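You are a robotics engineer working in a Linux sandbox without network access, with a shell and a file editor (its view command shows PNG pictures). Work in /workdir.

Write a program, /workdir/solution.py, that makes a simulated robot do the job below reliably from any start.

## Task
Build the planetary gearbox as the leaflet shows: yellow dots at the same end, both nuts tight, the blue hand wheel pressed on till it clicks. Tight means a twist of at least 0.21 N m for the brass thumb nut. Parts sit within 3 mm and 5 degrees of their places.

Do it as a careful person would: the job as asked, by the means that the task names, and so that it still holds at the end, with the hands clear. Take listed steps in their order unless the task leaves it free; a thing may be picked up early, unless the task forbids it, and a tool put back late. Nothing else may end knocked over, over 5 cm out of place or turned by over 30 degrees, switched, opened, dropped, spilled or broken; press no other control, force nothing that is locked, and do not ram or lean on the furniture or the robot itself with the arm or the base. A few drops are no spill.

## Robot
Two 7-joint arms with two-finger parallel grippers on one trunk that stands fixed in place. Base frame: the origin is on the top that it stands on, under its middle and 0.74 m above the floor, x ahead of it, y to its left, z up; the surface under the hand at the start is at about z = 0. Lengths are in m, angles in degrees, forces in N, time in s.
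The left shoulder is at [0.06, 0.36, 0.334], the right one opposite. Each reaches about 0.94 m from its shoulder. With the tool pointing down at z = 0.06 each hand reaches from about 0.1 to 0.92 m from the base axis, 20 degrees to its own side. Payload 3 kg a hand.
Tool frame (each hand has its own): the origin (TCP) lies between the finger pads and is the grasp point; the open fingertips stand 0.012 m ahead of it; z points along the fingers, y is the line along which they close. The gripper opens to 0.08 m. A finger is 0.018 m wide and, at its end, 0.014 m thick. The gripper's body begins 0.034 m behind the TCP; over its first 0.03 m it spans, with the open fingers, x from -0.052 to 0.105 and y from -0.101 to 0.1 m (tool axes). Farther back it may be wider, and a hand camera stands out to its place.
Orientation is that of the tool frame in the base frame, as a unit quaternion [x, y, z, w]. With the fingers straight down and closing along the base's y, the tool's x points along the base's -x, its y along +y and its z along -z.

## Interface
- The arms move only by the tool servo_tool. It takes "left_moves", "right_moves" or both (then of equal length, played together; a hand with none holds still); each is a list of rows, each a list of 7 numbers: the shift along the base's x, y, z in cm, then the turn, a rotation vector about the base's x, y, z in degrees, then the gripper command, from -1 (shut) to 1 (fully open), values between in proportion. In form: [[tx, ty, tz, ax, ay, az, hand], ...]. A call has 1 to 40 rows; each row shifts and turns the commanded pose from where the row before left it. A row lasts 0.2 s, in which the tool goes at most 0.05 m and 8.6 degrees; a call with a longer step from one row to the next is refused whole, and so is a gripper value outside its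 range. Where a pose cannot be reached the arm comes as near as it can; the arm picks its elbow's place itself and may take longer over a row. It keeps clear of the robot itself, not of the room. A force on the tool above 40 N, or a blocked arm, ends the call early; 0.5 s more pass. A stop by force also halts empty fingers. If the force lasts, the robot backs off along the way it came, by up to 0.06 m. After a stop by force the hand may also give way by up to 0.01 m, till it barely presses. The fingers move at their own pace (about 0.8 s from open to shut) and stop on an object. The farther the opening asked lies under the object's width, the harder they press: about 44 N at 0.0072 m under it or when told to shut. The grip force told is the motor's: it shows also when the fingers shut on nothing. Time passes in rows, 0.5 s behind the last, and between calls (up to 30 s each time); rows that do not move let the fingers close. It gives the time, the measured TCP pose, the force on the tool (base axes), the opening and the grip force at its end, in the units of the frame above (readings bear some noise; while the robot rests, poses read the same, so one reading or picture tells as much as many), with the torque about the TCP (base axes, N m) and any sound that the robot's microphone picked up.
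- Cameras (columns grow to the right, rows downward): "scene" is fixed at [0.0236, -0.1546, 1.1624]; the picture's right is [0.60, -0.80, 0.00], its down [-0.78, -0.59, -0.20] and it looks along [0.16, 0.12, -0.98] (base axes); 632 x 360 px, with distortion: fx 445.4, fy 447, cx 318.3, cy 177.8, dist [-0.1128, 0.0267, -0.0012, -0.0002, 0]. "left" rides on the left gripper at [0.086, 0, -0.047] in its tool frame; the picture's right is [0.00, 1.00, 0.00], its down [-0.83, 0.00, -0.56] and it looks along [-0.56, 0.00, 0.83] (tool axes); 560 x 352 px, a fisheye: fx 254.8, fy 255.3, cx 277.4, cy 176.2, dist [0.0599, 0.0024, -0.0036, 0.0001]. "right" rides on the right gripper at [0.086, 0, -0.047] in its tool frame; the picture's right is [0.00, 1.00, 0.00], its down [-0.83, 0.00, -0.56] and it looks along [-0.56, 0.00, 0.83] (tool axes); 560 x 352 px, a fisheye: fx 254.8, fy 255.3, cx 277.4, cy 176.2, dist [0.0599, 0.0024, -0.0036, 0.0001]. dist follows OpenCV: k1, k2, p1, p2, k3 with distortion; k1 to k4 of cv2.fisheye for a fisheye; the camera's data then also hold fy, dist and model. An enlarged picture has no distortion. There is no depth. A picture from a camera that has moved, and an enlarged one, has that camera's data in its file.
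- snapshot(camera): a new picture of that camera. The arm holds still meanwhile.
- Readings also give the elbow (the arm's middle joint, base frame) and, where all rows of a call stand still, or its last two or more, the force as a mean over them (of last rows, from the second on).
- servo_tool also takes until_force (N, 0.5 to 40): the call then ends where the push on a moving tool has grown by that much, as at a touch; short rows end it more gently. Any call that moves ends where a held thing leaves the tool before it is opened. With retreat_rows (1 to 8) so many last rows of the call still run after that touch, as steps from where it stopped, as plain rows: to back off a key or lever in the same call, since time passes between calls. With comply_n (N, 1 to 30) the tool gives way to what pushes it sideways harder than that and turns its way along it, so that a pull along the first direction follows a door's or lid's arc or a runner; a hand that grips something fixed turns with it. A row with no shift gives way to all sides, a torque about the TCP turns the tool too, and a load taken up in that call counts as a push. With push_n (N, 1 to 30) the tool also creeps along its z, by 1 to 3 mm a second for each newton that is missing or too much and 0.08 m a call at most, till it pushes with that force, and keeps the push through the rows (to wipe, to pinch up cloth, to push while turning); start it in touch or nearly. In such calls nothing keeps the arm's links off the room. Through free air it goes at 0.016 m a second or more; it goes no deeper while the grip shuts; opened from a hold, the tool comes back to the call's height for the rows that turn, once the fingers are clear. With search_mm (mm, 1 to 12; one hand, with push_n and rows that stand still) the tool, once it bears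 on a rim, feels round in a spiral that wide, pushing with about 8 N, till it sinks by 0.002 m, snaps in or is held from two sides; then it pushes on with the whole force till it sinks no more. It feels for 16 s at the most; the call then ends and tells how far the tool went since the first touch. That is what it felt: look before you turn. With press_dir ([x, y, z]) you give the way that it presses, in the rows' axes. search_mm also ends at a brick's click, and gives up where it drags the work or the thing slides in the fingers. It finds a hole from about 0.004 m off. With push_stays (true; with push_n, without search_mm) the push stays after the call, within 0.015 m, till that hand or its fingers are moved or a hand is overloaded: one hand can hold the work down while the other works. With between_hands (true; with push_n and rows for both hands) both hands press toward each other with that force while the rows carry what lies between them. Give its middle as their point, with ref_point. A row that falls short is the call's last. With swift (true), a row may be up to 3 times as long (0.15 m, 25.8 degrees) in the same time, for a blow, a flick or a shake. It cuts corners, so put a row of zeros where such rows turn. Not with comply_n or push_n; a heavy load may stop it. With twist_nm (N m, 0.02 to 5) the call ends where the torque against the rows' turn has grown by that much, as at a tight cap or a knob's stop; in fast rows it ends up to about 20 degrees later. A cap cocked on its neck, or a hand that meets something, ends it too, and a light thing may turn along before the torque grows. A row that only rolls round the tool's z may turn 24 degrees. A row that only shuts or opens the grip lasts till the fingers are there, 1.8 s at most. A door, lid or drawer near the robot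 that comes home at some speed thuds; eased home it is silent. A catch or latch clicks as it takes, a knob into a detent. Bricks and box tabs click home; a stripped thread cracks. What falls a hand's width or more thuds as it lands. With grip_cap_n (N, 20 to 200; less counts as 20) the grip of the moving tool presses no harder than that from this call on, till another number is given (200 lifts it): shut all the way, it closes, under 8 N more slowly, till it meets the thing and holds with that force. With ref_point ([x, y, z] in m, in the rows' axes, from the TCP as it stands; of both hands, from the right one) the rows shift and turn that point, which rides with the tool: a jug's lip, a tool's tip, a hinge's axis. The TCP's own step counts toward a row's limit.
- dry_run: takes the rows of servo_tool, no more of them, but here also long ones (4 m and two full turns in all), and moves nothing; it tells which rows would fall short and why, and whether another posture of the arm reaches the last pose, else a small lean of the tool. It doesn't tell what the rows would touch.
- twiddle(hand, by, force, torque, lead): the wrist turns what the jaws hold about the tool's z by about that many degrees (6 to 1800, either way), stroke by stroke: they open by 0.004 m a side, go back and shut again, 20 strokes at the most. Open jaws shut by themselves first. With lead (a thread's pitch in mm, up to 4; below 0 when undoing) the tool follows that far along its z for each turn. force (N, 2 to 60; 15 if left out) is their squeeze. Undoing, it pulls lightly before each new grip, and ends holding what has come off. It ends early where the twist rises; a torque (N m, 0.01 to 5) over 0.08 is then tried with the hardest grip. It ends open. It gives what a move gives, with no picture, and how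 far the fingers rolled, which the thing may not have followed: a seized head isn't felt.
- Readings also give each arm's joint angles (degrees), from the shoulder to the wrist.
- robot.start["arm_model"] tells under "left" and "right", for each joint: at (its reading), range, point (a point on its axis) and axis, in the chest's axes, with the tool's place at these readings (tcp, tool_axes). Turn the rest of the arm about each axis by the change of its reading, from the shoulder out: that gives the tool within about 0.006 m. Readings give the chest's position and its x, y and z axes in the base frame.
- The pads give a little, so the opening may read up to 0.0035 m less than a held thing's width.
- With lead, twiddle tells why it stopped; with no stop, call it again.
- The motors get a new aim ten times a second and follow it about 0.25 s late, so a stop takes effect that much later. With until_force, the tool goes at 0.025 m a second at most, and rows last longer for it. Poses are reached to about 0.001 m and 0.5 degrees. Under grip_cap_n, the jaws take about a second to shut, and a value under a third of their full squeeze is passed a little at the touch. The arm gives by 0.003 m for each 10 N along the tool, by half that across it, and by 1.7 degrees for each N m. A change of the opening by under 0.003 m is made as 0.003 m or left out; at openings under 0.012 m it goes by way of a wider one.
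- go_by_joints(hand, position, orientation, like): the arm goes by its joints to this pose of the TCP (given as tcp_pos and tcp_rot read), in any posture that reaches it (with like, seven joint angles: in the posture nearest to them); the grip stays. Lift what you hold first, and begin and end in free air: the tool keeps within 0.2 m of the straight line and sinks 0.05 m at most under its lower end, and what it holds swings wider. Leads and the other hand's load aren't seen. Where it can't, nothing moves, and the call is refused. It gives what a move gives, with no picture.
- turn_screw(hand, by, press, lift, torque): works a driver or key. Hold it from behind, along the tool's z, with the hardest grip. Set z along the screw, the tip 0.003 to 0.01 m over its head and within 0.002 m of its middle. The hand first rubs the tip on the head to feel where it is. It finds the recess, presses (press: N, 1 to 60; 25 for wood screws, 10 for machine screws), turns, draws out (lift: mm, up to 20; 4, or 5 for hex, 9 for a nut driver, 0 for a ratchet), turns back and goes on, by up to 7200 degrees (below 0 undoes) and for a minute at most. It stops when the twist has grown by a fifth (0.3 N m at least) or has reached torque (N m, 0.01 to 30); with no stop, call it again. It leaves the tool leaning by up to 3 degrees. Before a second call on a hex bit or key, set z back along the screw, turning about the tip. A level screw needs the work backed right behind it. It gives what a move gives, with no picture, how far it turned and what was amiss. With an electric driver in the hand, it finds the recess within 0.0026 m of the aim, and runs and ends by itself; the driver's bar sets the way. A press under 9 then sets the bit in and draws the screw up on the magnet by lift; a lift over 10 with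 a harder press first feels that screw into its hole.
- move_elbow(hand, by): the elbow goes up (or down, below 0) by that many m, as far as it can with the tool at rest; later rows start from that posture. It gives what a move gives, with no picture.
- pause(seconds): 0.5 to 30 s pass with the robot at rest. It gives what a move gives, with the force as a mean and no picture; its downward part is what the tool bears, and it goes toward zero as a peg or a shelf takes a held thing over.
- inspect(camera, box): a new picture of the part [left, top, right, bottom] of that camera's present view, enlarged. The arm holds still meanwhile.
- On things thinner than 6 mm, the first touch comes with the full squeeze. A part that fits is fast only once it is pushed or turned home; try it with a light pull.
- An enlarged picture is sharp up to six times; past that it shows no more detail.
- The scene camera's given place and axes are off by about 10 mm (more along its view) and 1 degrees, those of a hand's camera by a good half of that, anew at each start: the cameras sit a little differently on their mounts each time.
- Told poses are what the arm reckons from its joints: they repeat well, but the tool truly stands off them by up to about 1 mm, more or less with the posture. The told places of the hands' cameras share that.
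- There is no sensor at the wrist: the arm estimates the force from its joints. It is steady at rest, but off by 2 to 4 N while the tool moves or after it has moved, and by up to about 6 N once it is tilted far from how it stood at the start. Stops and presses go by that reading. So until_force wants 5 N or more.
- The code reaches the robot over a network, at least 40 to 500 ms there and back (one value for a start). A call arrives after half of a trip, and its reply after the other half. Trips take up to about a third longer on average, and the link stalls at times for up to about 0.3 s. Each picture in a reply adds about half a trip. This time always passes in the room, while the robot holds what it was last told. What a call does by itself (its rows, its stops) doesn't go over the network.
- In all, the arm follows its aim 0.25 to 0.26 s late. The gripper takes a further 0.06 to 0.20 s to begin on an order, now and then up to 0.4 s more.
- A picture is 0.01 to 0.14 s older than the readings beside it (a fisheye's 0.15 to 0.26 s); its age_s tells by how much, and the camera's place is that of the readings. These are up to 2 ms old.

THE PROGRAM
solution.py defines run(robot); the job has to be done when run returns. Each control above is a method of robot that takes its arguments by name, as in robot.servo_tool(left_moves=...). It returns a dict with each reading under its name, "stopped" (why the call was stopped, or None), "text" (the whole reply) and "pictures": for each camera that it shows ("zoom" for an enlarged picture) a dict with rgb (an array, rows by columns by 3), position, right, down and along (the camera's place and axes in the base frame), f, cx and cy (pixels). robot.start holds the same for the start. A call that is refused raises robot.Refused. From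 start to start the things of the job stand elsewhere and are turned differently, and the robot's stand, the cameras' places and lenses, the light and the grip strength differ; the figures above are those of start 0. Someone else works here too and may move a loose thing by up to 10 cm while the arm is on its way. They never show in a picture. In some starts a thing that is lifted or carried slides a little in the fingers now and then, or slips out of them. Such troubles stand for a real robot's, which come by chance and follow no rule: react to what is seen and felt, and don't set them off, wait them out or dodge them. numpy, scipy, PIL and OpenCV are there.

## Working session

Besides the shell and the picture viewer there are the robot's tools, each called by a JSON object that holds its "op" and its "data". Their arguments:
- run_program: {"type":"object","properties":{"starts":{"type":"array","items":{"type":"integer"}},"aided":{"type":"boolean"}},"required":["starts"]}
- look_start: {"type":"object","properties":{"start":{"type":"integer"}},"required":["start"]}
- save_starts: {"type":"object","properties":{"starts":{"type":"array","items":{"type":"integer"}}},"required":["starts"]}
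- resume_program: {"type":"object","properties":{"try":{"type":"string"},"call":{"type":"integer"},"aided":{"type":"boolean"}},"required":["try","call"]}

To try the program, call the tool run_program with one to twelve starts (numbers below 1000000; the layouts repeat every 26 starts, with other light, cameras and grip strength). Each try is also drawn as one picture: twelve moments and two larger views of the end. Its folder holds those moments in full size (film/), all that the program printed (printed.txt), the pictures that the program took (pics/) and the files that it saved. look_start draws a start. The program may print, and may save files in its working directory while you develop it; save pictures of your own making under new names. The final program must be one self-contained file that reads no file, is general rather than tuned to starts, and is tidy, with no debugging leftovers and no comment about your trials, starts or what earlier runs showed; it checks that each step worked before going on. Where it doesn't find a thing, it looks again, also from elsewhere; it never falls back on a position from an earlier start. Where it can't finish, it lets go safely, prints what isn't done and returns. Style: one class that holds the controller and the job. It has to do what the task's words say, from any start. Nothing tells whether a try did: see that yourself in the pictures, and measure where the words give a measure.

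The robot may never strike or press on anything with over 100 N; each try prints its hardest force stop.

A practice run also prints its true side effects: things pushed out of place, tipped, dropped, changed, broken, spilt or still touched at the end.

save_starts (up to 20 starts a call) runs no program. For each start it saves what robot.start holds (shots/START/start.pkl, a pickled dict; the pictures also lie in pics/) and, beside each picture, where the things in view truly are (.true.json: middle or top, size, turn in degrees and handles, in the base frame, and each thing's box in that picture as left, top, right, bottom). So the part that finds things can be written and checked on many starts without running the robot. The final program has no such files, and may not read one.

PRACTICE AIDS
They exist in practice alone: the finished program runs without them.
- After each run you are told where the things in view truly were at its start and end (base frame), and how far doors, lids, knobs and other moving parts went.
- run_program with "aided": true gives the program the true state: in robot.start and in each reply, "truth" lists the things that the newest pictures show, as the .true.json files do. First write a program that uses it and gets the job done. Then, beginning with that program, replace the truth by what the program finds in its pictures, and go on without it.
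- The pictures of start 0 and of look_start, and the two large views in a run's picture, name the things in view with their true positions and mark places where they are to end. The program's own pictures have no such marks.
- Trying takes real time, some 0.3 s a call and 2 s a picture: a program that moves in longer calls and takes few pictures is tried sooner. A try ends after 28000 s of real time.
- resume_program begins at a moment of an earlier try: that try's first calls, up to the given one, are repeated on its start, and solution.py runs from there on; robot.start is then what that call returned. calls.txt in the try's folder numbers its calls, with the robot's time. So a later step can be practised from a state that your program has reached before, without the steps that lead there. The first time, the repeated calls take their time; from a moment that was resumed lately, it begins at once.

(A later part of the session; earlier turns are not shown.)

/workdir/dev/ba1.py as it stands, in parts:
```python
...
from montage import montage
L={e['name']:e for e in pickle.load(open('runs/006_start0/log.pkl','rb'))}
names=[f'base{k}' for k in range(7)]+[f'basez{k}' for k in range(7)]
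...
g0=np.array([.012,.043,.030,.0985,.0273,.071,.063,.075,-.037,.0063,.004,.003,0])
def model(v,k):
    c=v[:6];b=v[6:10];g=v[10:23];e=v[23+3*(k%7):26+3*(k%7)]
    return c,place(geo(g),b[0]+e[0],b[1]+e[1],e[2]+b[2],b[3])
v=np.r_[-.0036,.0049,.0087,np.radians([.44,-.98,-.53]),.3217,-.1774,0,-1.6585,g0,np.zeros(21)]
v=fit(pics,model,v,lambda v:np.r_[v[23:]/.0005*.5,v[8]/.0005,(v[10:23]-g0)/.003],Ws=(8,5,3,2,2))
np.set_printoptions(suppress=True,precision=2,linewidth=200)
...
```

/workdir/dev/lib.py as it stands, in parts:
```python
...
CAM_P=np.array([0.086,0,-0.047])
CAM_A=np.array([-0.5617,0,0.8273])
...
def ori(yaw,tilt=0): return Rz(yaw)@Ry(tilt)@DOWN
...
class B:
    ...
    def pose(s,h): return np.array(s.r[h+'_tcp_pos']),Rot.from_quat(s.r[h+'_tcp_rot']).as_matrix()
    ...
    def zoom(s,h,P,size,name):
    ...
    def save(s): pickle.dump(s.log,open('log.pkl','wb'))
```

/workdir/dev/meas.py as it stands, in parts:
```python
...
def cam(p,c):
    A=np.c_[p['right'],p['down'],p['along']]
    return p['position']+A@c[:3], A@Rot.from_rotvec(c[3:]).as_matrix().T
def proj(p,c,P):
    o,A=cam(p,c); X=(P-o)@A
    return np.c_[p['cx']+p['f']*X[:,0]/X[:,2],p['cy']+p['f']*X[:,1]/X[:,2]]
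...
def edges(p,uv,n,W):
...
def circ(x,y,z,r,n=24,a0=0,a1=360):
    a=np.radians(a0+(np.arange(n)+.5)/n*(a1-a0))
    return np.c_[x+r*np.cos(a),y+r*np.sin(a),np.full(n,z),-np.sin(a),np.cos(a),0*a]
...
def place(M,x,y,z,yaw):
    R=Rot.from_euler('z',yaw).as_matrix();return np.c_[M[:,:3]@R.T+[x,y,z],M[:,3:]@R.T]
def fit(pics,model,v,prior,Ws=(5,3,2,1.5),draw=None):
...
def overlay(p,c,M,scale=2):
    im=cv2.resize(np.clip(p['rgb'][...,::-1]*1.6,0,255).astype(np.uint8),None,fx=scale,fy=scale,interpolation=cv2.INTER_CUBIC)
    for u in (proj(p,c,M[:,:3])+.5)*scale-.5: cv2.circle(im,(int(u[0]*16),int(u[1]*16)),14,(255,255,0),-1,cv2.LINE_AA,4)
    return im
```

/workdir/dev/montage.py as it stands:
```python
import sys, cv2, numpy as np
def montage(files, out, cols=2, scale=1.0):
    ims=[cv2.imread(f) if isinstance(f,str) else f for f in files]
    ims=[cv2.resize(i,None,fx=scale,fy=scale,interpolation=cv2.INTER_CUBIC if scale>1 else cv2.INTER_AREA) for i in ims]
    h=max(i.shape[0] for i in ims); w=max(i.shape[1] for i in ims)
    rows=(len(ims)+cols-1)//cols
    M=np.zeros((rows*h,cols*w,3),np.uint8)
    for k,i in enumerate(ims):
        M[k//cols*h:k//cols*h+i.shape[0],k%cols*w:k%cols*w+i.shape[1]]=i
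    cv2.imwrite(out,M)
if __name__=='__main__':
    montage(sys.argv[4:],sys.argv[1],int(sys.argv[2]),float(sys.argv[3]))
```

View /workdir/dev/m.png

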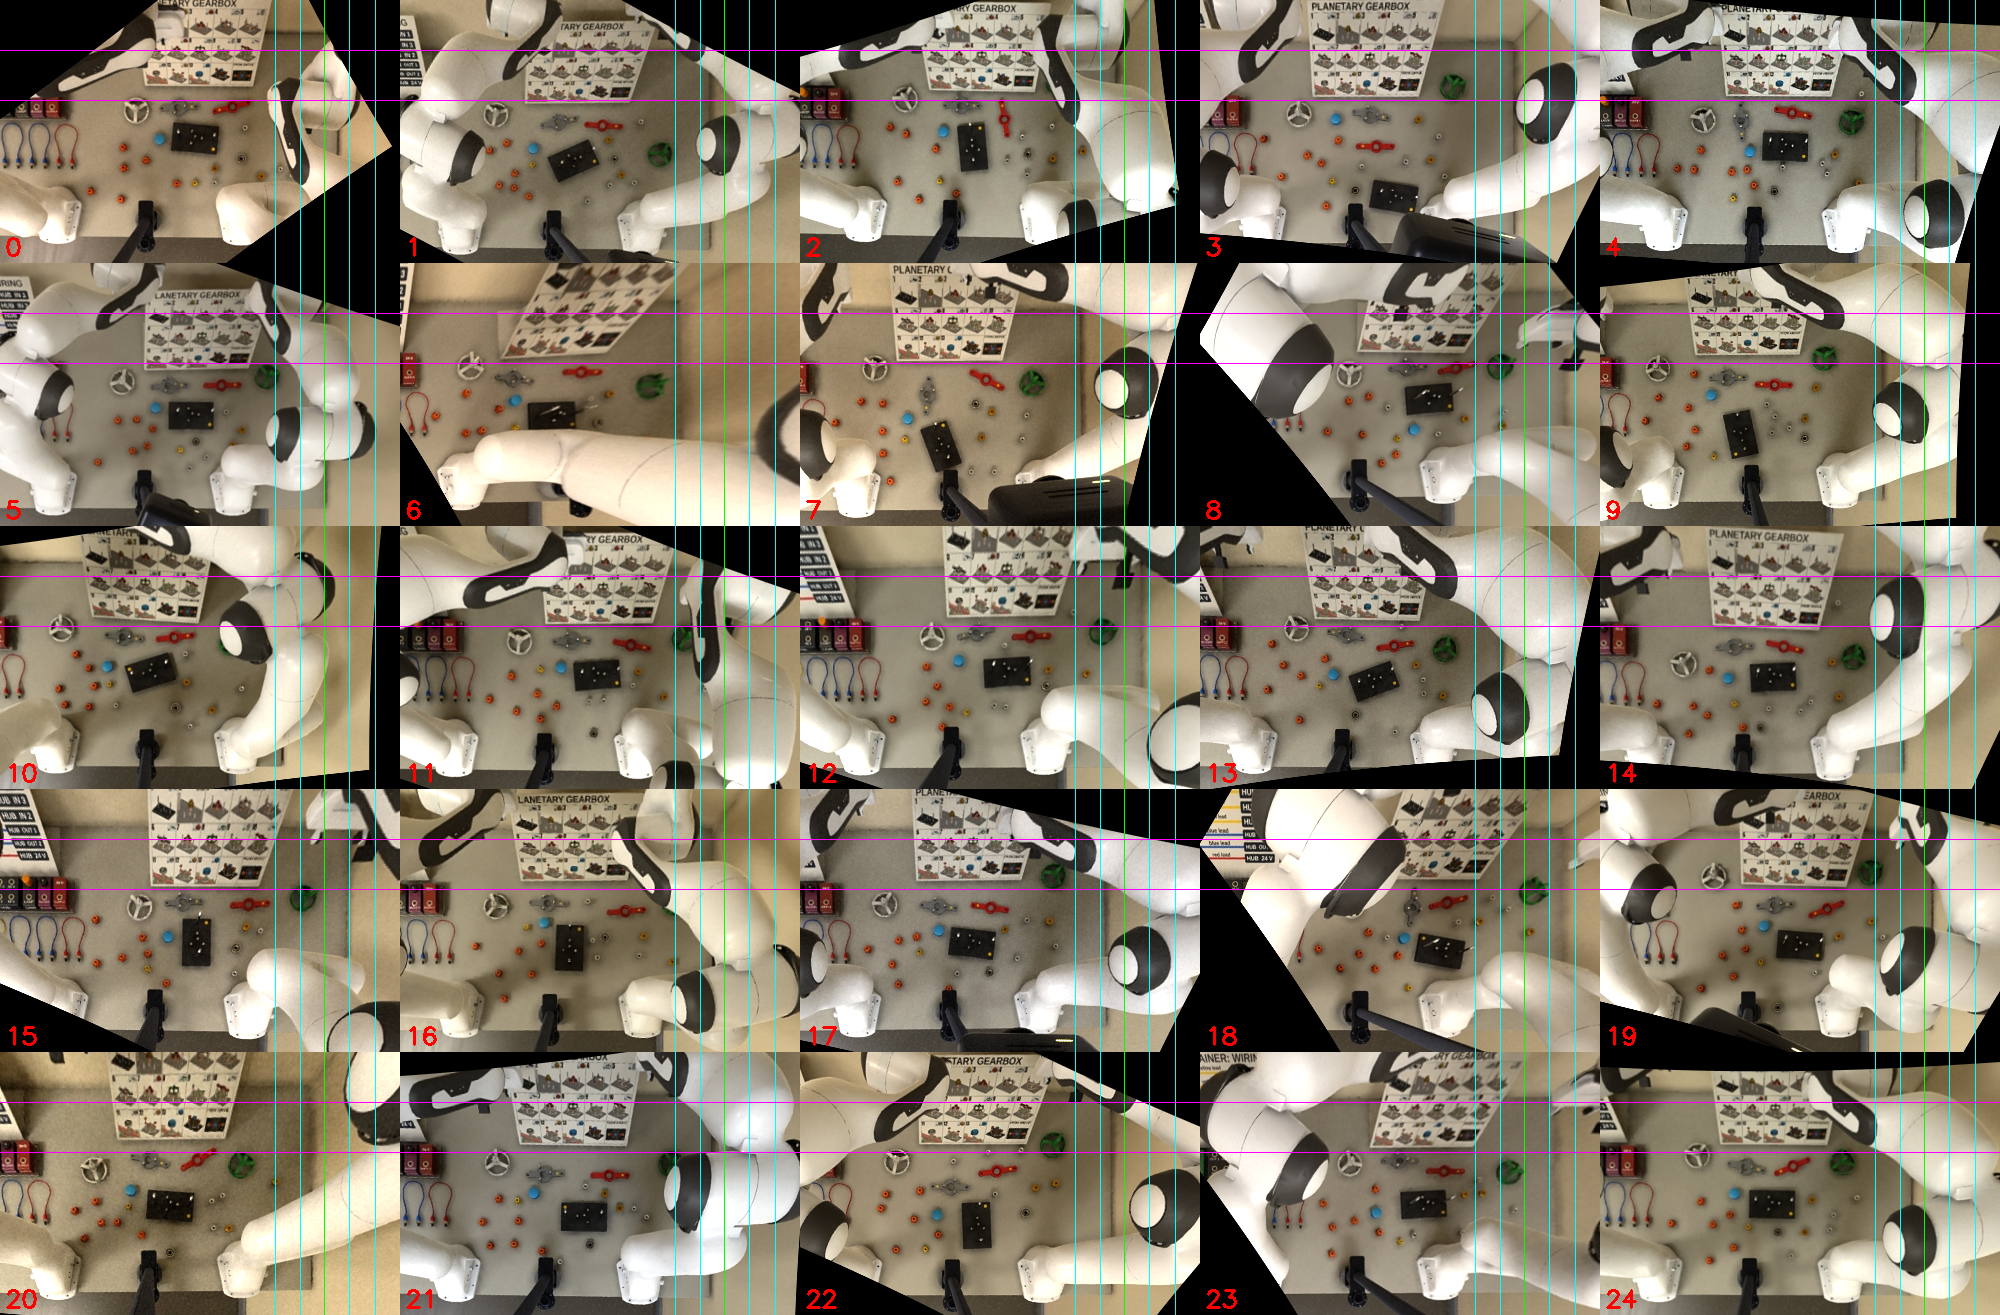

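```bash
cd /workdir
cat > dev/kin.py <<'E'
import numpy as np
from scipy.spatial.transform import Rotation
def rot(axis, degrees):
    a = np.radians(np.asarray(degrees, float))
    i, j = {'x': (1, 2), 'y': (2, 0), 'z': (0, 1)}[axis]
    m = np.tile(np.eye(3), a.shape + (1, 1))
    m[..., i, i] = m[..., j, j] = np.cos(a)
    m[..., j, i] = np.sin(a)
    m[..., i, j] = -np.sin(a)
    return m
def unit(v): return v / (np.linalg.norm(v, axis=-1, keepdims=True) + 1e-12)
def tr(m): return np.swapaxes(m, -1, -2)
AX='zyzyzyz'
def arm_geometry(model, chest):
    points = np.array(model['point'] + [model['tcp']]) + chest
    frame, signs, links = np.eye(3), [], []
    for i, name in enumerate(AX):
        signs.append(np.sign(frame[:, 'xyz'.index(name)] @ model['axis'][i]))
        frame = frame @ rot(name, signs[i] * model['at'][i])
        links.append(frame.T @ (points[i + 1] - points[i]))
    return dict(shoulder=points[0], signs=np.array(signs), links=np.array(links), tool=frame.T @ np.array(model['tool_axes']).T, range=np.array(model['range']))
def fk(g,q):
    q=np.atleast_2d(q)*g['signs']; R=np.eye(3); p=np.tile(g['shoulder'],(len(q),1)); Rs=[];ps=[]
    for i,n in enumerate(AX):
        R=R@rot(n,q[:,i]); Rs.append(R); ps.append(p); p=p+R@g['links'][i]
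    return np.stack(ps+[p],1),np.stack(Rs+[R@g['tool']],1)
def ik(g,p,R,roll=None):
    L=g['links']; up=L[1]+L[2]; fore=L[3]+L[4]
    a7=(np.arange(*g['range'][6],3.) if roll is None else roll)*g['signs'][6]
    R6=R@g['tool'].T@rot('z',-a7)
    v=p-R@g['tool'].T@L[6]-R6@L[5]-g['shoulder']
    d=np.linalg.norm(v,axis=1); a,b=np.linalg.norm(up),np.linalg.norm(fore)
    with np.errstate(invalid='ignore'):
        a4=np.degrees(np.arccos((d*d-a*a-b*b)/(2*a*b))+np.arctan2(up[0],up[2])-np.arctan2(fore[0],fore[2]))
        bend=rot('y',a4); u=unit(up+bend@fore); f0=bend[:,:,2]; v=unit(v); n=R6[:,:,1]
        fa=(f0*u).sum(1); side=n-(n*v).sum(1)[:,None]*v
        psi=np.arccos(-fa*(n*v).sum(1)/(np.sqrt(1-fa*fa)*np.linalg.norm(side,axis=1)))
    e1=unit(side); e2=np.cross(v,e1); w0=unit(f0-fa[:,None]*u); out=[]
    for s in (1,-1):
        w=np.cos(psi)[:,None]*e1+s*np.sin(psi)[:,None]*e2
        R3=np.stack([v,w,np.cross(v,w)],2)@np.stack([u,w0,np.cross(u,w0)],1)
        M=tr(R3@bend)@R6
        a5=np.degrees(np.arctan2(-M[:,0,1],M[:,1,1])); a6=np.degrees(np.arctan2(-M[:,2,0],M[:,2,2]))
        for t in (1,-1):
            a1=np.degrees(np.arctan2(t*R3[:,1,2],t*R3[:,0,2])); a2=t*np.degrees(np.arccos(np.clip(R3[:,2,2],-1,1))); a3=np.degrees(np.arctan2(t*R3[:,2,1],-t*R3[:,2,0]))
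            out.append(np.c_[a1,a2,a3,a4,a5,a6,a7])
    q=np.concatenate(out)*g['signs']; mid=g['range'].mean(1)
    q=(q-mid+180)%360-180+mid
    return q[((q>g['range'][:,0])&(q<g['range'][:,1])).all(1)]
if __name__=='__main__':
    import pickle,time
    np.set_printoptions(suppress=True,precision=4,linewidth=200)
    d=pickle.load(open('shots/0/start.pkl','rb'))
    G={h:arm_geometry(d['arm_model'][h],d['chest position']) for h in('left','right')}
    for h in G: print(G[h])
    for e in pickle.load(open('runs/006_start0/log.pkl','rb'))[::3]:
        g=G[e['hand']];ps,Rs=fk(g,e['q']);t=time.time();Q=ik(g,e['p'],e['R']);t=time.time()-t
        P,RR=fk(g,Q)
        print((ps[0,-1]-e['p'])*1e3,len(Q),abs(P[:,-1]-e['p']).max().round(5),abs(RR[:,-1]-e['R']).max().round(5),abs(Q-e['q']).max(1).min().round(1),round(t,4))
E
python3 dev/kin.py
```

```text
{'shoulder': array([0.06  , 0.3602, 0.3341]), 'signs': array([-1.,  1., -1.,  1., -1.,  1., -1.]), 'links': array([[ 0.    ,  0.    ,  0.    ],
       [-0.    , -0.    ,  0.316 ],
       [ 0.0826,  0.    ,  0.    ],
       [-0.0824,  0.    ,  0.384 ],
       [ 0.    ,  0.    ,  0.    ],
       [-0.088 ,  0.    ,  0.107 ],
       [ 0.0001, -0.    ,  0.1   ]]), 'tool': array([[ 1.    ,  0.0002,  0.0001],
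       [-0.0002,  1.    , -0.    ],
       [-0.0001,  0.    ,  1.    ]]), 'range': array([[-164.,  164.],
       [ -99.,   99.],
       [-164.,  164.],
       [   6.,  174.],
       [-164.,  164.],
       [ -33.,  179.],
       [-209.,  119.]])}
{'shoulder': array([ 0.06  , -0.3598,  0.3341]), 'signs': array([1., 1., 1., 1., 1., 1., 1.]), 'links': array([[ 0.    ,  0.    ,  0.    ],
       [ 0.    , -0.    ,  0.316 ],
       [ 0.0825,  0.    , -0.    ],
       [-0.0824,  0.    ,  0.3839],
       [ 0.    ,  0.    ,  0.    ],
       [-0.088 , -0.0001,  0.107 ],
       [ 0.    ,  0.0001,  0.1   ]]), 'tool': array([[ 1.    , -0.0001, -0.    ],
       [ 0.0001,  1.    , -0.0001],
       [ 0.    ,  0.    ,  1.    ]]), 'range': array([[-164.,  164.],
       [ -99.,   99.],
       [-164.,  164.],
       [   6.,  174.],
       [-164.,  164.],
       [ -33.,  179.],
       [-209.,  119.]])}
[-0.4701  0.0226  0.0016] 24 9e-05 0.0001 0.9 0.0011
[0.0884 0.2208 0.1186] 78 8e-05 9e-05 0.9 0.0006
[-0.0771  0.3014  0.1503] 61 0.00011 7e-05 2.1 0.0007
[-0.0097  0.1233 -0.0229] 56 0.00011 9e-05 1.7 0.0007
[0.0841 0.0398 0.5033] 14 9e-05 7e-05 2.5 0.0006
[ 0.0821 -0.3374 -0.1057] 64 0.0001 8e-05 1.9 0.0007
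[0.2669 0.3502 0.106 ] 63 0.00011 0.0001 2.1 0.0007
[-0.5145  0.5199  0.0399] 72 0.0001 8e-05 2.0 0.0007
[0.2736 0.403  0.238 ] 79 3e-05 0.0 1.0 0.0007
```

```bash
cd /workdir; cat > solution.py <<'E'
import sys,time; sys.path.insert(0,'/workdir/dev')
from lib import *
import kin
def run(robot):
    t0=time.time()
    b=B(robot); d=robot.start
    G={h:kin.arm_geometry(d['arm_model'][h],d['chest position']) for h in('left','right')}
    def gj(h,q):
        ps,Rs=kin.fk(G[h],q); t=b.r['time_s']; w=time.time()
        try: b.r=robot.go_by_joints(hand=h,position=ps[0,-1].tolist(),orientation=Rot.from_matrix(Rs[0,-1]).as_quat().tolist(),like=list(map(float,q)))
        except robot.Refused as e: print('refused',e); return
        print('gj',h,np.round(q,1),b.r[h+'_joint angles'],np.round((b.pose(h)[0]-ps[0,-1])*1e3,1),b.r['stopped'],round(b.r['time_s']-t,1),round(time.time()-w,1))
    def near(h,p,R):
        Q=kin.ik(G[h],np.array(p),R); return Q[np.argmin(np.linalg.norm(Q-b.r[h+'_joint angles'],axis=1))]
    gj('right',np.array([0,-45,0,110,0,80,0.]))
    print(b.r['text'])
    gj('left',np.array([0,-45,0,110,0,80,0.]))
    T={}
    for box in ([330,190,510,300],[260,90,440,200]):
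        r=robot.inspect(camera='scene',box=box)
        for t in r['truth']: T.setdefault(t['name'],[]).append(t['centre']); print(t['name'],t['centre'],t['size'],t.get('handles'))
    h='left'
    C=np.array([0.322,-0.176,0.03])
    def view(P,yaw,tilt,dist,size,name):
        R=ori(yaw,tilt); p=np.array(P)-R@(CAM_P+CAM_A*dist)
        gj(h,near(h,p,R)); b.r=robot.servo_tool(left_moves=[[0]*6+[1]]); b.zoom(h,np.array(P),size,name)
    for k,(yaw,tilt,dist) in enumerate([(-60,0,.26),(0,0,.26),(30,20,.26),(-60,34,.24),(-120,0,.26),(-160,0,.26),(-90,-20,.3)]):
        view(C,yaw,tilt,dist,.24,f'base{k}'); b.zoom(h,C,.09,f'basez{k}')
    b.zoom(h,np.array([0.322,-0.176,0.085])+[.0055,.0617,0],.05,'post')
    wheel=[v for k,v in T.items() if 'wheel' in k][0][0]
    nut=max(T['brass thumb nut'],key=lambda c:c[1])
    for n,P,sz in [('sun',[0.148,-0.177,0.01],.045),('nut',nut,.045),('wheel',wheel,.06),('planet',[0.236,0.016,0.01],.05),('white',[0.429,0.053,0.03],.12)]:
        view(P,-80 if n!='white' else -60,-20,.24,sz,n+'0'); view(P,-80,15,.22,sz,n+'1')
    view([0.147,-0.253,0.013],-90,-25,.3,.05,'sleeve0')
    b.zoom(h,np.array([0,-0.36,0.1]),.45,'foot')
    view(T['ball bearing'][0],-80,-10,.26,.05,'bearing0');view(T['ball bearing'][0],-80,15,.2,.05,'bearing1')
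    gj(h,near(h,[0.3,0.2,0.25],ori(-140,-25))); b.zoom(h,np.array([0,0,0.1]),.3,'mast0')
    gj(h,near(h,[0.35,-0.05,0.25],ori(-180,-25))); b.zoom(h,np.array([0,0,0.1]),.3,'mast1')
    b.save(); print('real',time.time()-t0)
E
```

```text
(no output)
```

{"op": "run_program", "data": {"starts": [0], "aided": true}}

```text
start 0: the program crashed; ended at 26 s after 33 calls; force stops 0; side effects: none; picture: runs/009_start0/film.png
truly, at the start (base frame, m): gearbox base middle [0.322, -0.176, 0.049], turned -95.0 degrees; sun gear middle [0.148, -0.177, 0.01], turned -163.0 degrees; planet gear middle [0.146, -0.106, 0.01], turned 93.0 degrees; planet gear middle [0.082, 0.112, 0.01], turned 41.0 degrees; planet gear middle [0.113, 0.231, 0.01], turned -78.0 degrees; planet gear middle [0.236, 0.016, 0.01], turned 73.0 degrees; planet gear middle [0.205, 0.101, 0.01], turned -20.0 degrees; planet gear middle [0.285, 0.104, 0.01], turned -113.0 degrees; lower ring gear middle [0.429, 0.053, 0.032], turned -1.0 degrees; upper ring gear middle [0.434, -0.533, 0.027], turned 29.0 degrees; pin bridge middle [0.443, -0.113, 0.013], turned -86.0 degrees; bearing bridge middle [0.447, -0.318, 0.004], turned 105.0 degrees; spacer sleeve middle [0.182, -0.552, 0.013], turned -77.0 degrees; spacer sleeve middle [0.361, -0.369, 0.013], turned 50.0 degrees; spacer sleeve middle [0.203, -0.507, 0.013], turned -124.0 degrees; spacer sleeve middle [0.147, -0.253, 0.013], turned -114.0 degrees
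truly, at the end (base frame, m): gearbox base middle [0.322, -0.176, 0.049], turned -95.0 degrees; sun gear middle [0.148, -0.177, 0.01], turned -163.0 degrees; planet gear middle [0.146, -0.106, 0.01], turned 93.0 degrees; planet gear middle [0.082, 0.112, 0.01], turned 41.0 degrees; planet gear middle [0.113, 0.231, 0.01], turned -78.0 degrees; planet gear middle [0.236, 0.016, 0.01], turned 73.0 degrees; planet gear middle [0.205, 0.101, 0.01], turned -20.0 degrees; planet gear middle [0.285, 0.104, 0.01], turned -113.0 degrees; lower ring gear middle [0.429, 0.053, 0.032], turned -1.0 degrees; upper ring gear middle [0.434, -0.533, 0.027], turned 29.0 degrees; pin bridge middle [0.443, -0.113, 0.013], turned -86.0 degrees; bearing bridge middle [0.447, -0.318, 0.004], turned 105.0 degrees; spacer sleeve middle [0.361, -0.369, 0.013], turned 50.0 degrees; spacer sleeve middle [0.203, -0.507, 0.013], turned -124.0 degrees; spacer sleeve middle [0.147, -0.253, 0.013], turned -114.0 degrees; ball bearing middle [0.245, -0.358, 0.006], turned -93.0 degrees
cer sleeve [0.361, -0.369, 0.013] [0.018, 0.017, 0.025] None
spacer sleeve [0.203, -0.507, 0.013] [0.018, 0.017, 0.025] None
spacer sleeve [0.147, -0.253, 0.013] [0.018, 0.017, 0.025] None
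gearbox base [0.322, -0.176, 0.049] [0.18, 0.11, 0.098] None
sun gear [0.148, -0.177, 0.01] [0.027, 0.027, 0.019] None
planet gear [0.146, -0.106, 0.01] [0.033, 0.033, 0.019] None
planet gear [0.082, 0.112, 0.01] [0.033, 0.033, 0.019] None
planet gear [0.113, 0.231, 0.01] [0.033, 0.033, 0.019] None
planet gear [0.236, 0.016, 0.01] [0.033, 0.033, 0.019] None
planet gear [0.205, 0.101, 0.01] [0.033, 0.033, 0.019] None
planet gear [0.285, 0.104, 0.01] [0.033, 0.033, 0.019] None
lower ring gear [0.429, 0.053, 0.032] [0.096, 0.097, 0.064] None
upper ring gear [0.434, -0.533, 0.027] [0.096, 0.097, 0.053] None
pin bridge [0.443, -0.113, 0.013] [0.155, 0.063, 0.026] None
bearing bridge [0.447, -0.318, 0.004] [0.155, 0.047, 0.008] None
spacer sleeve [0.182, -0.552, 0.013] [0.018, 0.017, 0.025] None
spacer sleeve [0.361, -0.369, 0.013] [0.018, 0.017, 0.025] None
spacer sleeve [0.203, -0.507, 0.013] [0.018, 0.017, 0.025] None
spacer sleeve [0.147, -0.253, 0.013] [0.018, 0.017, 0.025] None
gj left [ 33.1  10.3  31.5 128.9  -7.9  42.6  10. ] [32.2, 10.3, 32.3, 129.0, -8.0, 42.5, 9.9] [-0.3  0.   0.1] None 2.5 1.4
gj left [ 43.8  15.6  26.2 121.2  -9.7  45.1  76. ] [44.3, 15.6, 25.8, 121.1, -9.7, 45.4, 76.1] [ 0.  -0.2  0.2] None 2.5 1.2
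gj left [ 34.2  19.1  26.7 115.9  15.6  48.1  79. ] [34.5, 18.9, 26.3, 116.1, 16.0, 47.9, 78.8] [-0.2  0.3 -0.2] None 1.6 0.9
gj left [ 50.6  52.5  21.3  61.1 -12.  102.8  10. ] [49.9, 52.7, 22.3, 61.1, -12.6, 103.0, 10.2] [0.5 0.4 0.2] None 2.5 1.4
gj left [ 26.9  15.3  32.7 122.8 -11.7  44.8 -53. ] [27.2, 15.1, 32.4, 123.0, -11.7, 44.6, -52.9] [-0.2  0.   0.6] None 2.7 1.4
gj left [ 22.5  23.7  38.2 113.4 -19.2  49.2 -89. ] [23.8, 23.3, 36.6, 113.4, -18.2, 49.1, -89.8] [ 0.2 -0.1  0.1] None 1.9 0.9
gj left [ 29.6  -3.6  28.2 150.8  39.5  19.3 -68. ] [25.6, -3.9, 32.2, 150.9, 40.0, 19.5, -68.0] [0.1 0.3 0.3] None 2.3 1.3
Traceback (most recent call last):
  File "solution.py", line 30, in run
    wheel=[v for k,v in T.items() if 'wheel' in k][0][0]
          ~~~~~~~~~~~~~~~~~~~~~~~~~~~~~~~~~~~~~~~~^^^
IndexError: list index out of range
```

```bash
cd /workdir; head -22 runs/009_start0/printed.txt | cut -c1-200; python3 - <<'E'
import sys;sys.path.insert(0,'dev')
from meas import *
L={e['name']:e for e in pickle.load(open('runs/006_start0/log.pkl','rb'))};c=np.load('dev/camR0.npy')
for n,u,z in(('base3',(170,412),.018),('base1',(122,35),.015)):
    p=L[n]['pic'];o,A=cam(p,c);d=A@[(u[0]-p['cx'])/p['f'],(u[1]-p['cy'])/p['f'],1];print(o+d*(z-o[2])/d[2])
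E
python3 - <<'E'
s=open('/workdir/solution.py').read()
a=s.index("    T={}");b=s.index("    h='left'")
s=s[:a]+s[b:]
s=s.replace("[v for k,v in T.items() if 'wheel' in k][0][0]","[0.338,-0.047,0.01]").replace("max(T['brass thumb nut'],key=lambda c:c[1])","[0.207,-0.254,0.008]").replace("T['ball bearing'][0]","[0.245,-0.358,0.006]").replace("    print(b.r['text'])\n","")
open('/workdir/solution.py','w').write(s)
E
```

```text
gj right [  0. -45.   0. 110.   0.  80.   0.] [0.1, -44.9, 0.1, 109.8, -0.2, 80.2, 0.2] [ 0.3  0.2 -0. ] None 2.2 1.6
time_s: 2.2
left_tcp_pos: [0.4835, -0.0389, 0.3735]
left_tcp_rot: [0.0, 1.0, 0.0, 0.0]
left_force: [0.1, 0.0, 0.0]
left_wrist_torque: [0.0, 0.0, 0.0]
left_width: 0.0802
left_grasp_force: 0.0
left_joint angles: [39.0, 4.4, 4.4, 106.9, -0.4, 68.8, 43.5]
left_elbow: [0.1379, 0.2879, 0.6431]
right_tcp_pos: [0.3992, -0.3596, 0.7338]
right_tcp_rot: [0.0, 0.954, -0.002, 0.3]
right_force: [-1.2, -0.2, -1.3]
right_wrist_torque: [0.02, -0.11, 0.07]
right_width: 0.0802
right_grasp_force: 0.1
right_joint angles: [0.1, -44.9, 0.1, 109.8, -0.2, 80.2, 0.2]
right_elbow: [-0.1041, -0.36, 0.616]
chest position: [-0.0, 0.0002, 0.3341]
chest axes: [[1.0, 0.0, 0.0], [0.0, 1.0, 0.0], [0.0, 0.0, 1.0]]
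gj left [  0. -45.   0. 110.   0.  80.   0.] [0.1, -45.0, -0.1, 109.9, 0.0, 80.2, -0.2] [-0.8 -0.1  0.1] None 2.1 1.4
gearbox base [0.322, -0.176, 0.049] [0.18, 0.11, 0.098] None
[ 0.32178548 -0.04804053  0.018     ]
[ 0.20586387 -0.25557999  0.015     ]
```

```bash
cd /workdir; sed -i 's/0.338,-0.047,0.01/0.322,-0.048,0.01/' solution.py
```

```text
(no output)
```

{"op": "run_program", "data": {"starts": [0], "aided": true}}

```text
start 0: the program ran to its end; ended at 64 s after 75 calls; force stops 0; side effects: none; picture: runs/010_start0/film.png
truly, at the start (base frame, m): gearbox base middle [0.322, -0.176, 0.049], turned -95.0 degrees; sun gear middle [0.148, -0.177, 0.01], turned -163.0 degrees; planet gear middle [0.146, -0.106, 0.01], turned 93.0 degrees; planet gear middle [0.082, 0.112, 0.01], turned 41.0 degrees; planet gear middle [0.113, 0.231, 0.01], turned -78.0 degrees; planet gear middle [0.236, 0.016, 0.01], turned 73.0 degrees; planet gear middle [0.205, 0.101, 0.01], turned -20.0 degrees; planet gear middle [0.285, 0.104, 0.01], turned -113.0 degrees; lower ring gear middle [0.429, 0.053, 0.032], turned -1.0 degrees; upper ring gear middle [0.434, -0.533, 0.027], turned 29.0 degrees; pin bridge middle [0.443, -0.113, 0.013], turned -86.0 degrees; bearing bridge middle [0.447, -0.318, 0.004], turned 105.0 degrees; spacer sleeve middle [0.182, -0.552, 0.013], turned -77.0 degrees; spacer sleeve middle [0.361, -0.369, 0.013], turned 50.0 degrees; spacer sleeve middle [0.203, -0.507, 0.013], turned -124.0 degrees; spacer sleeve middle [0.147, -0.253, 0.013], turned -114.0 degrees
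truly, at the end (base frame, m): gearbox base middle [0.322, -0.176, 0.049], turned -95.0 degrees; sun gear middle [0.148, -0.177, 0.01], turned -163.0 degrees; planet gear middle [0.146, -0.106, 0.01], turned 93.0 degrees; planet gear middle [0.082, 0.112, 0.01], turned 41.0 degrees; planet gear middle [0.113, 0.231, 0.01], turned -78.0 degrees; planet gear middle [0.236, 0.016, 0.01], turned 73.0 degrees; planet gear middle [0.205, 0.101, 0.01], turned -20.0 degrees; planet gear middle [0.285, 0.104, 0.01], turned -113.0 degrees; lower ring gear middle [0.429, 0.053, 0.032], turned -1.0 degrees; upper ring gear middle [0.434, -0.533, 0.027], turned 29.0 degrees; pin bridge middle [0.443, -0.113, 0.013], turned -86.0 degrees; bearing bridge middle [0.447, -0.318, 0.004], turned 105.0 degrees; spacer sleeve middle [0.361, -0.369, 0.013], turned 50.0 degrees; spacer sleeve middle [0.203, -0.507, 0.013], turned -124.0 degrees; spacer sleeve middle [0.147, -0.253, 0.013], turned -114.0 degrees; ball bearing middle [0.245, -0.358, 0.006], turned -93.0 degrees
8.9  -7.9  42.6  10. ] [32.6, 10.3, 32.0, 128.9, -8.0, 42.7, 10.1] [-0.9  0.  -0.1] None 2.5 1.3
gj left [ 43.8  15.6  26.2 121.2  -9.7  45.1  76. ] [44.5, 15.4, 25.5, 121.3, -9.6, 45.2, 76.1] [0.  0.1 0.1] None 2.5 1.1
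gj left [ 34.2  19.1  26.7 115.9  15.6  48.1  79. ] [34.9, 19.0, 25.9, 115.9, 15.9, 48.1, 79.1] [ 0.2 -0.3 -0.3] None 1.6 0.7
gj left [ 50.6  52.5  21.3  61.1 -12.  102.8  10. ] [50.4, 52.8, 21.7, 60.7, -12.2, 103.2, 9.9] [-0.3 -0.3 -0.1] None 2.6 1.3
gj left [ 26.9  15.3  32.7 122.8 -11.7  44.8 -53. ] [25.8, 15.3, 33.7, 122.9, -12.0, 44.8, -53.0] [0.1 0.5 0.4] None 2.7 1.5
gj left [ 22.5  23.7  38.2 113.4 -19.2  49.2 -89. ] [22.8, 23.6, 37.8, 113.5, -19.1, 49.0, -89.4] [ 0.1  0.4 -0.5] None 1.8 0.7
gj left [ 29.6  -3.6  28.2 150.8  39.5  19.3 -68. ] [25.9, -3.9, 32.0, 150.9, 40.0, 19.4, -68.4] [-0.5  0.4  0.2] None 2.3 1.0
refused it found no way there; nothing moved
gj left [ 60.4  22.5  21.2 116.1  -9.   58.2   7. ] [59.5, 22.7, 22.2, 116.1, -9.6, 58.4, 7.6] [-0.1  0.4 -0.4] None 2.6 1.3
gj left [ 58.2  14.7  14.6 142.9 -15.5   3.2   7. ] [56.8, 14.8, 15.8, 142.9, -16.5, 3.2, 7.6] [0.2 0.1 0.1] None 2.2 1.3
refused it found no way there; nothing moved
gj left [ 38.1  -2.4  21.9 160.2  67.7   8.2 -86. ] [38.5, -2.5, 21.3, 160.2, 67.1, 8.6, -85.7] [ 0.3 -0.   0.2] None 3.1 1.5
gj left [ 62.1  12.4  -3.3 129.9  -5.9  51.9 -17. ] [61.0, 12.3, -2.2, 129.9, -6.5, 52.0, -16.7] [0.3 0.2 0.6] None 2.6 1.2
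gj left [  25.9   -5.7    3.8  168.8 -103.   -16.    55. ] [25.8, -6.2, 3.5, 169.9, -100.5, -16.1, 52.2] [-0.   0.3  0.5] None 3.1 1.8
gj left [ 87.9  -1.3 -23.8 148.7  -6.2  47.2 -11. ] [82.5, -1.3, -18.4, 148.7, -6.0, 47.1, -11.2] [-0.6 -0.3 -0.3] None 3.2 1.7
gj left [ 82.2 -13.3 -53.9 168.6  -3.5   2.3 -29. ] [81.9, -13.6, -53.6, 168.5, -2.9, 2.6, -29.6] [0.4 0.5 0.6] None 1.9 1.2
gj left [ 8.920e+01  1.240e+01 -4.700e+01  1.323e+02 -1.000e-01  5.110e+01
 -3.800e+01] [87.3, 11.9, -45.1, 132.4, -1.1, 51.1, -37.5] [-0.3  0.4 -0. ] None 2.0 1.0
gj left [ 99.    2.7  -9.9 152.   67.4   0.9 -68. ] [95.5, 2.7, -6.5, 151.9, 67.7, 0.9, -68.7] [ 0.6  0.1 -0.3] None 2.5 1.1
refused it found no way there; nothing moved
refused it found no way there; nothing moved
gj left [  49.5  -38.9  -29.7  164.4    5.5   60.8 -116. ] [49.4, -39.0, -29.8, 164.5, 5.3, 60.8, -115.8] [-0.   0.3  0.4] None 2.4 1.1
gj left [  67.2    7.6  -19.3  120.6   21.9   71.2 -143. ] [62.7, 7.5, -14.7, 120.6, 21.3, 71.1, -142.5] [-0.6 -0.7 -0.2] None 2.3 1.1
real 64.10538387298584
```

```bash
cd /workdir; R=runs/010_start0; python3 dev/montage.py dev/m.png 4 0.85 $R/{sun0,sun1,nut0,nut1,wheel0,wheel1,planet0,white0,sleeve0,post,mast0,mast1}.png
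```

```text
(no output)
```

View /workdir/dev/m.png

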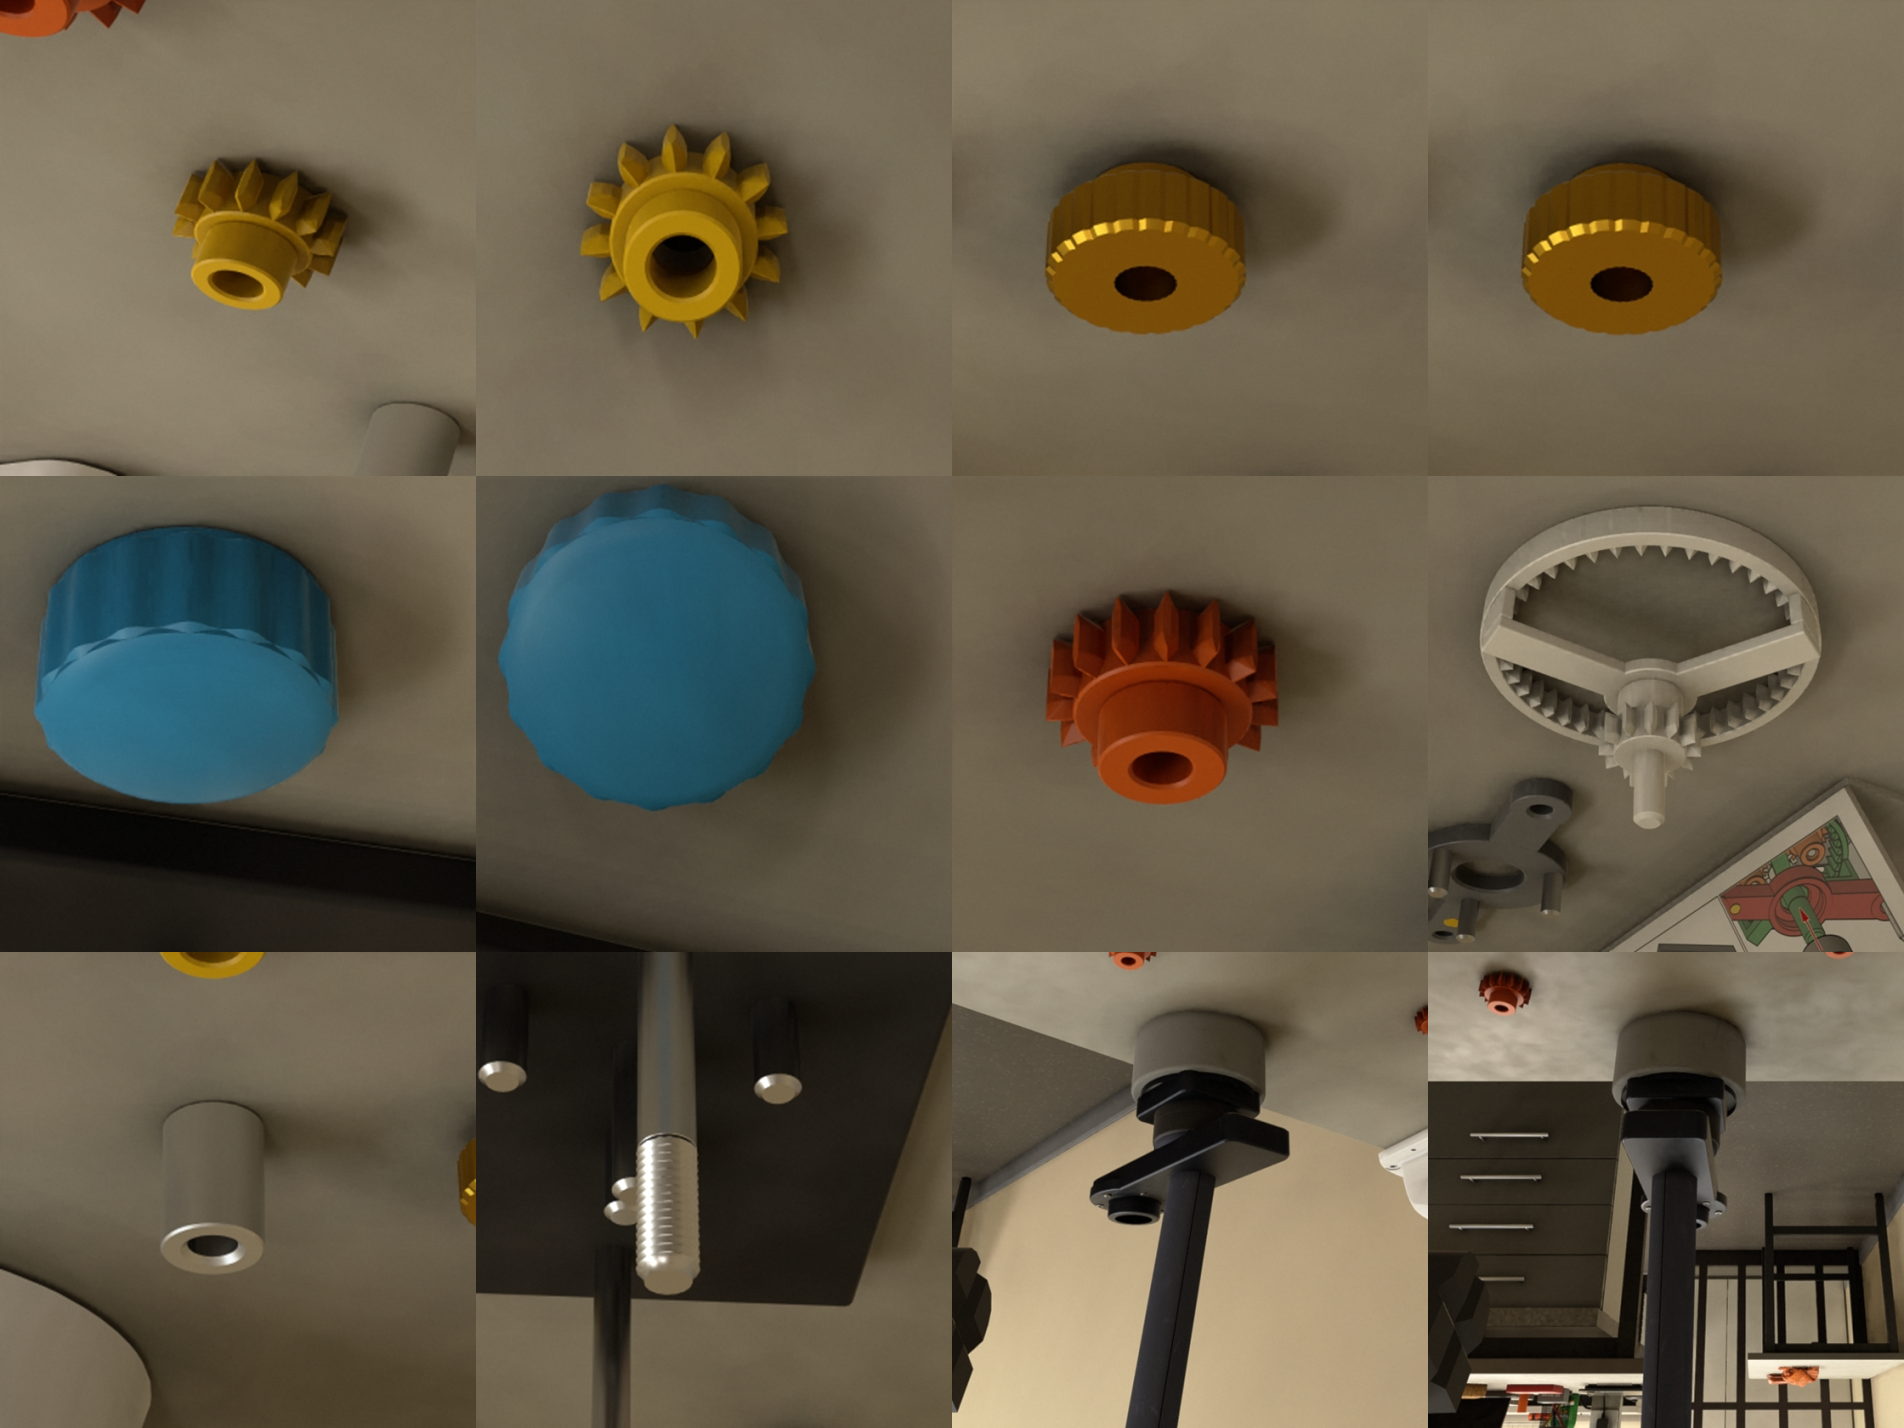

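```bash
cd /workdir; export OMP_NUM_THREADS=1; sed -e "s/006_start0/010_start0/; s/camR0/camL0/; s/^v=np.r_\[-.0036,.0049,.0087,np.radians(\[.44,-.98,-.53\])/v=np.r_[C0/; s/Ws=(8,5,3,2,2)/Ws=(12,8,5,3,2,2)/; s/^g0=.*/g0=np.array([.012,.043,.030,.0985,.027,.070,.062,.0745,-.036,.0062,.004,.003,0]);C0=np.zeros(6)/" dev/ba1.py > dev/ba2.py
python3 - <<'E'
# initialise the left camera from the yellow dot alone
import sys;sys.path.insert(0,'dev')
from meas import *
L={e['name']:e for e in pickle.load(open('runs/010_start0/log.pkl','rb'))}
P=place(np.array([[.0745,-.036,.012,0,0,0]]),.3215,-.177,0,np.radians(-94.6))[:,:3]
o=[]
for k in range(7):
    p=L[f'base{k}']['pic'];im=p['rgb'].astype(float);m=((im[...,1]>1.8*im[...,2]+20)&(im[...,0]<1.5*im[...,1])).astype(np.uint8)
    n,lab,st,ce=cv2.connectedComponentsWithStats(m);u=proj(p,np.zeros(6),P)[0];ce=ce[1:][st[1:,4]>100];o.append((p,ce[np.argmin(np.linalg.norm(ce-u,axis=1))]))
s=least_squares(lambda c:np.r_[np.concatenate([proj(p,c,P)[0]-u for p,u in o]),c[3:]/.01],np.zeros(6));print(s.x,s.fun.round(1))
t=open('dev/ba2.py').read().replace('C0=np.zeros(6)','C0=np.array(%s)'%s.x.tolist());open('dev/ba2.py','w').write(t)
E
python3 dev/ba2.py
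cat > dev/geo.py <<'E'
import sys;sys.path.insert(0,'dev')
from meas import *
from montage import montage
np.set_printoptions(suppress=True,precision=2,linewidth=200)
A={e['name']:e for e in pickle.load(open('runs/006_start0/log.pkl','rb'))};B={e['name']:e for e in pickle.load(open('runs/010_start0/log.pkl','rb'))}
C={'right':np.load('dev/camR0.npy'),'left':np.load('dev/camL0.npy')}
ims=[]
def rnd(name,es,xy,circles,ztop,W=(14,8,4,2,2)):
    # circles: (r,z,half span about the side facing the camera); first one is at the known top height
    pics=[e['pic'] for e in es];n=len(es);g0=np.array([c[:2] for c in circles],float).ravel()/1e3
    def model(v,k):
        x,y=v[2*k:2*k+2];g=v[2*n:].reshape(-1,2);d=pics[k]['position'][:2]-[x,y];a=np.degrees(np.arctan2(d[1],d[0]))
        return C[es[k]['hand']],np.concatenate([circ(x,y,z,r,30,a+c[3]-c[2],a+c[3]+c[2]) for (r,z),c in zip(g,circles)])
    v=np.r_[np.tile(xy,n),g0]
    for k in range(n):
        best=None
        for dx in np.arange(-3,3.1,.5):
            for dy in np.arange(-3,3.1,.5):
                w=v.copy();w[2*k:2*k+2]+=[dx/1e3,dy/1e3];c,M=model(w,k);p=pics[k];uv=proj(p,c,M[:,:3]);t=proj(p,c,M[:,:3]+1e-4*M[:,3:])-uv;t/=np.linalg.norm(t,axis=1)[:,None]
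                d,q=edges(p,uv,np.c_[t[:,1],-t[:,0]],4);s=(q*np.exp(-d*d/8)).sum()
                if best is None or s>best[0]:best=(s,w)
        v=best[1]
    v=fit(pics,model,v,lambda v:np.r_[(v[2*n+1]-g0[1])/.00002,(v[2*n:]-g0)/.002,((v[:2*n].reshape(-1,2)-v[:2])/.001).ravel()],Ws=W)
    print(name,v[:2*n]*1e3,(v[2*n:]*1e3).reshape(-1,2).round(2).tolist())
    ims.append(overlay(pics[0],*model(v,0),scale=1))
W=(5,3,2,2)
rnd('planet',[A['planet0'],A['planet1']],[.285,.104],[(8.7,19,180,0),(4.4,19,180,0),(9,10,70,0),(12.2,10,90,0)],19,W)
rnd('planet',[B['planet0'],B['planet1']],[.236,.016],[(8.7,19,180,0),(4.4,19,180,0),(9,10,70,0),(12.2,10,90,0)],19,W)
rnd('sun',[B['sun1'],B['sun0']],[.148,-.177],[(6.8,19,180,0),(4.4,19,180,0),(7,10,70,0),(9.3,10,90,0)],19,W)
rnd('sleeve',[A['sleeve0'],A['sleeve1']],[.361,-.369],[(8.6,25,180,0),(5.5,25,180,0),(4.3,23.8,180,0),(8.75,0,50,0)],25,W)
rnd('nut',[B['nut0']],[.206,-.2556],[(13.2,15,180,0),(4.2,15,180,0),(13.8,5,70,0),(8,0,40,0)],15,W)
rnd('wheel',[B['wheel0'],B['wheel1']],[.322,-.048],[(19,20,90,180),(19.5,0,60,0),(19.5,18.5,70,0)],20,(12,8,5,4))
rnd('white',[A['white0'],A['white1'],B['white0'],B['white1']],[.429,.053],[(48,10,180,0),(48.3,0,50,0),(44.5,10,180,0),(3,64,180,0),(9.4,43,180,0),(12,24,50,0)],10,W)
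rnd('green',[A['green0'],A['green1']],[.434,-.533],[(48,10,180,0),(48.3,0,50,0),(44.5,10,180,0),(6.5,53,180,0),(12,24,110,0)],10,W)
montage(ims,'dev/m.png',4,.85)
E
python3 dev/geo.py
```

```text
[ 0.00324733  0.0015481  -0.00927433 -0.01023616 -0.00669983  0.00825711] [ 0.3 -1.1  0.1 -1.1 -0.7  1.1 -0.1  1.4  0.3 -0.1  0.   0.   0.2 -0.3
 -1.  -0.7  0.8]
rms 0.31852458747048146 med 0.16241747640280763
[  3.41  -1.47 -10.38] [ 0.14 -0.28 -0.25] [ 320.63 -177.09    0.04] -94.82660591378139
[ 12.91  43.76  30.72  97.69  26.91  69.63  61.85  74.62 -36.3    5.9    4.01   3.62  -0.51]
[[-0.13 -0.05  0.32]
 [ 0.14  0.02 -0.4 ]
 [-0.14  0.05 -0.14]
 [-0.21  0.12 -0.2 ]
 [ 0.07  0.14  0.39]
 [ 0.18 -0.03  0.04]
 [ 0.07 -0.23  0.17]]
rms 0.3428670487838056 med 0.18375655433255655
planet [284.46 102.64 284.13 102.6 ] [[8.57, 19.0], [4.73, 19.01], [9.22, 10.8], [12.59, 10.6]]
rms 0.2744052404478695 med 0.11454721802417078
planet [235.25  14.51 235.07  14.78] [[8.57, 19.0], [4.73, 19.02], [8.89, 9.81], [12.24, 10.02]]
rms 0.29350155491624996 med 0.14150868014133197
sun [ 147.08 -178.02  148.02 -177.74] [[7.08, 19.0], [4.21, 18.48], [7.34, 9.73], [9.7, 9.63]]
rms 0.2772663895754617 med 0.16541077779663924
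sleeve [ 359.47 -369.94  360.62 -369.74] [[8.93, 25.0], [5.52, 25.51], [4.29, 24.25], [8.82, 0.7]]
rms 0.3129515590067495 med 0.1467406241519127
nut [ 204.06 -255.59] [[12.91, 15.0], [4.31, 15.01], [13.51, 5.43], [8.47, 0.21]]
rms 0.4635072874092474 med 0.1767970704435438
wheel [320.21 -42.53 320.59 -43.53] [[20.03, 20.0], [18.68, 0.9], [18.15, 18.87]]
rms 0.28088775857986986 med 0.12869886805237557
white [428.    52.36 427.8   52.57 428.01  52.97 427.8   52.69] [[48.29, 10.0], [48.27, 0.81], [44.15, 10.14], [2.78, 63.79], [9.6, 43.32], [12.44, 24.3]]
rms 0.3690202650864465 med 0.2357929560324243
green [ 433.99 -534.35  432.82 -533.88] [[48.21, 10.0], [48.13, 0.73], [44.22, 10.25], [6.22, 53.54], [12.82, 25.11]]
```

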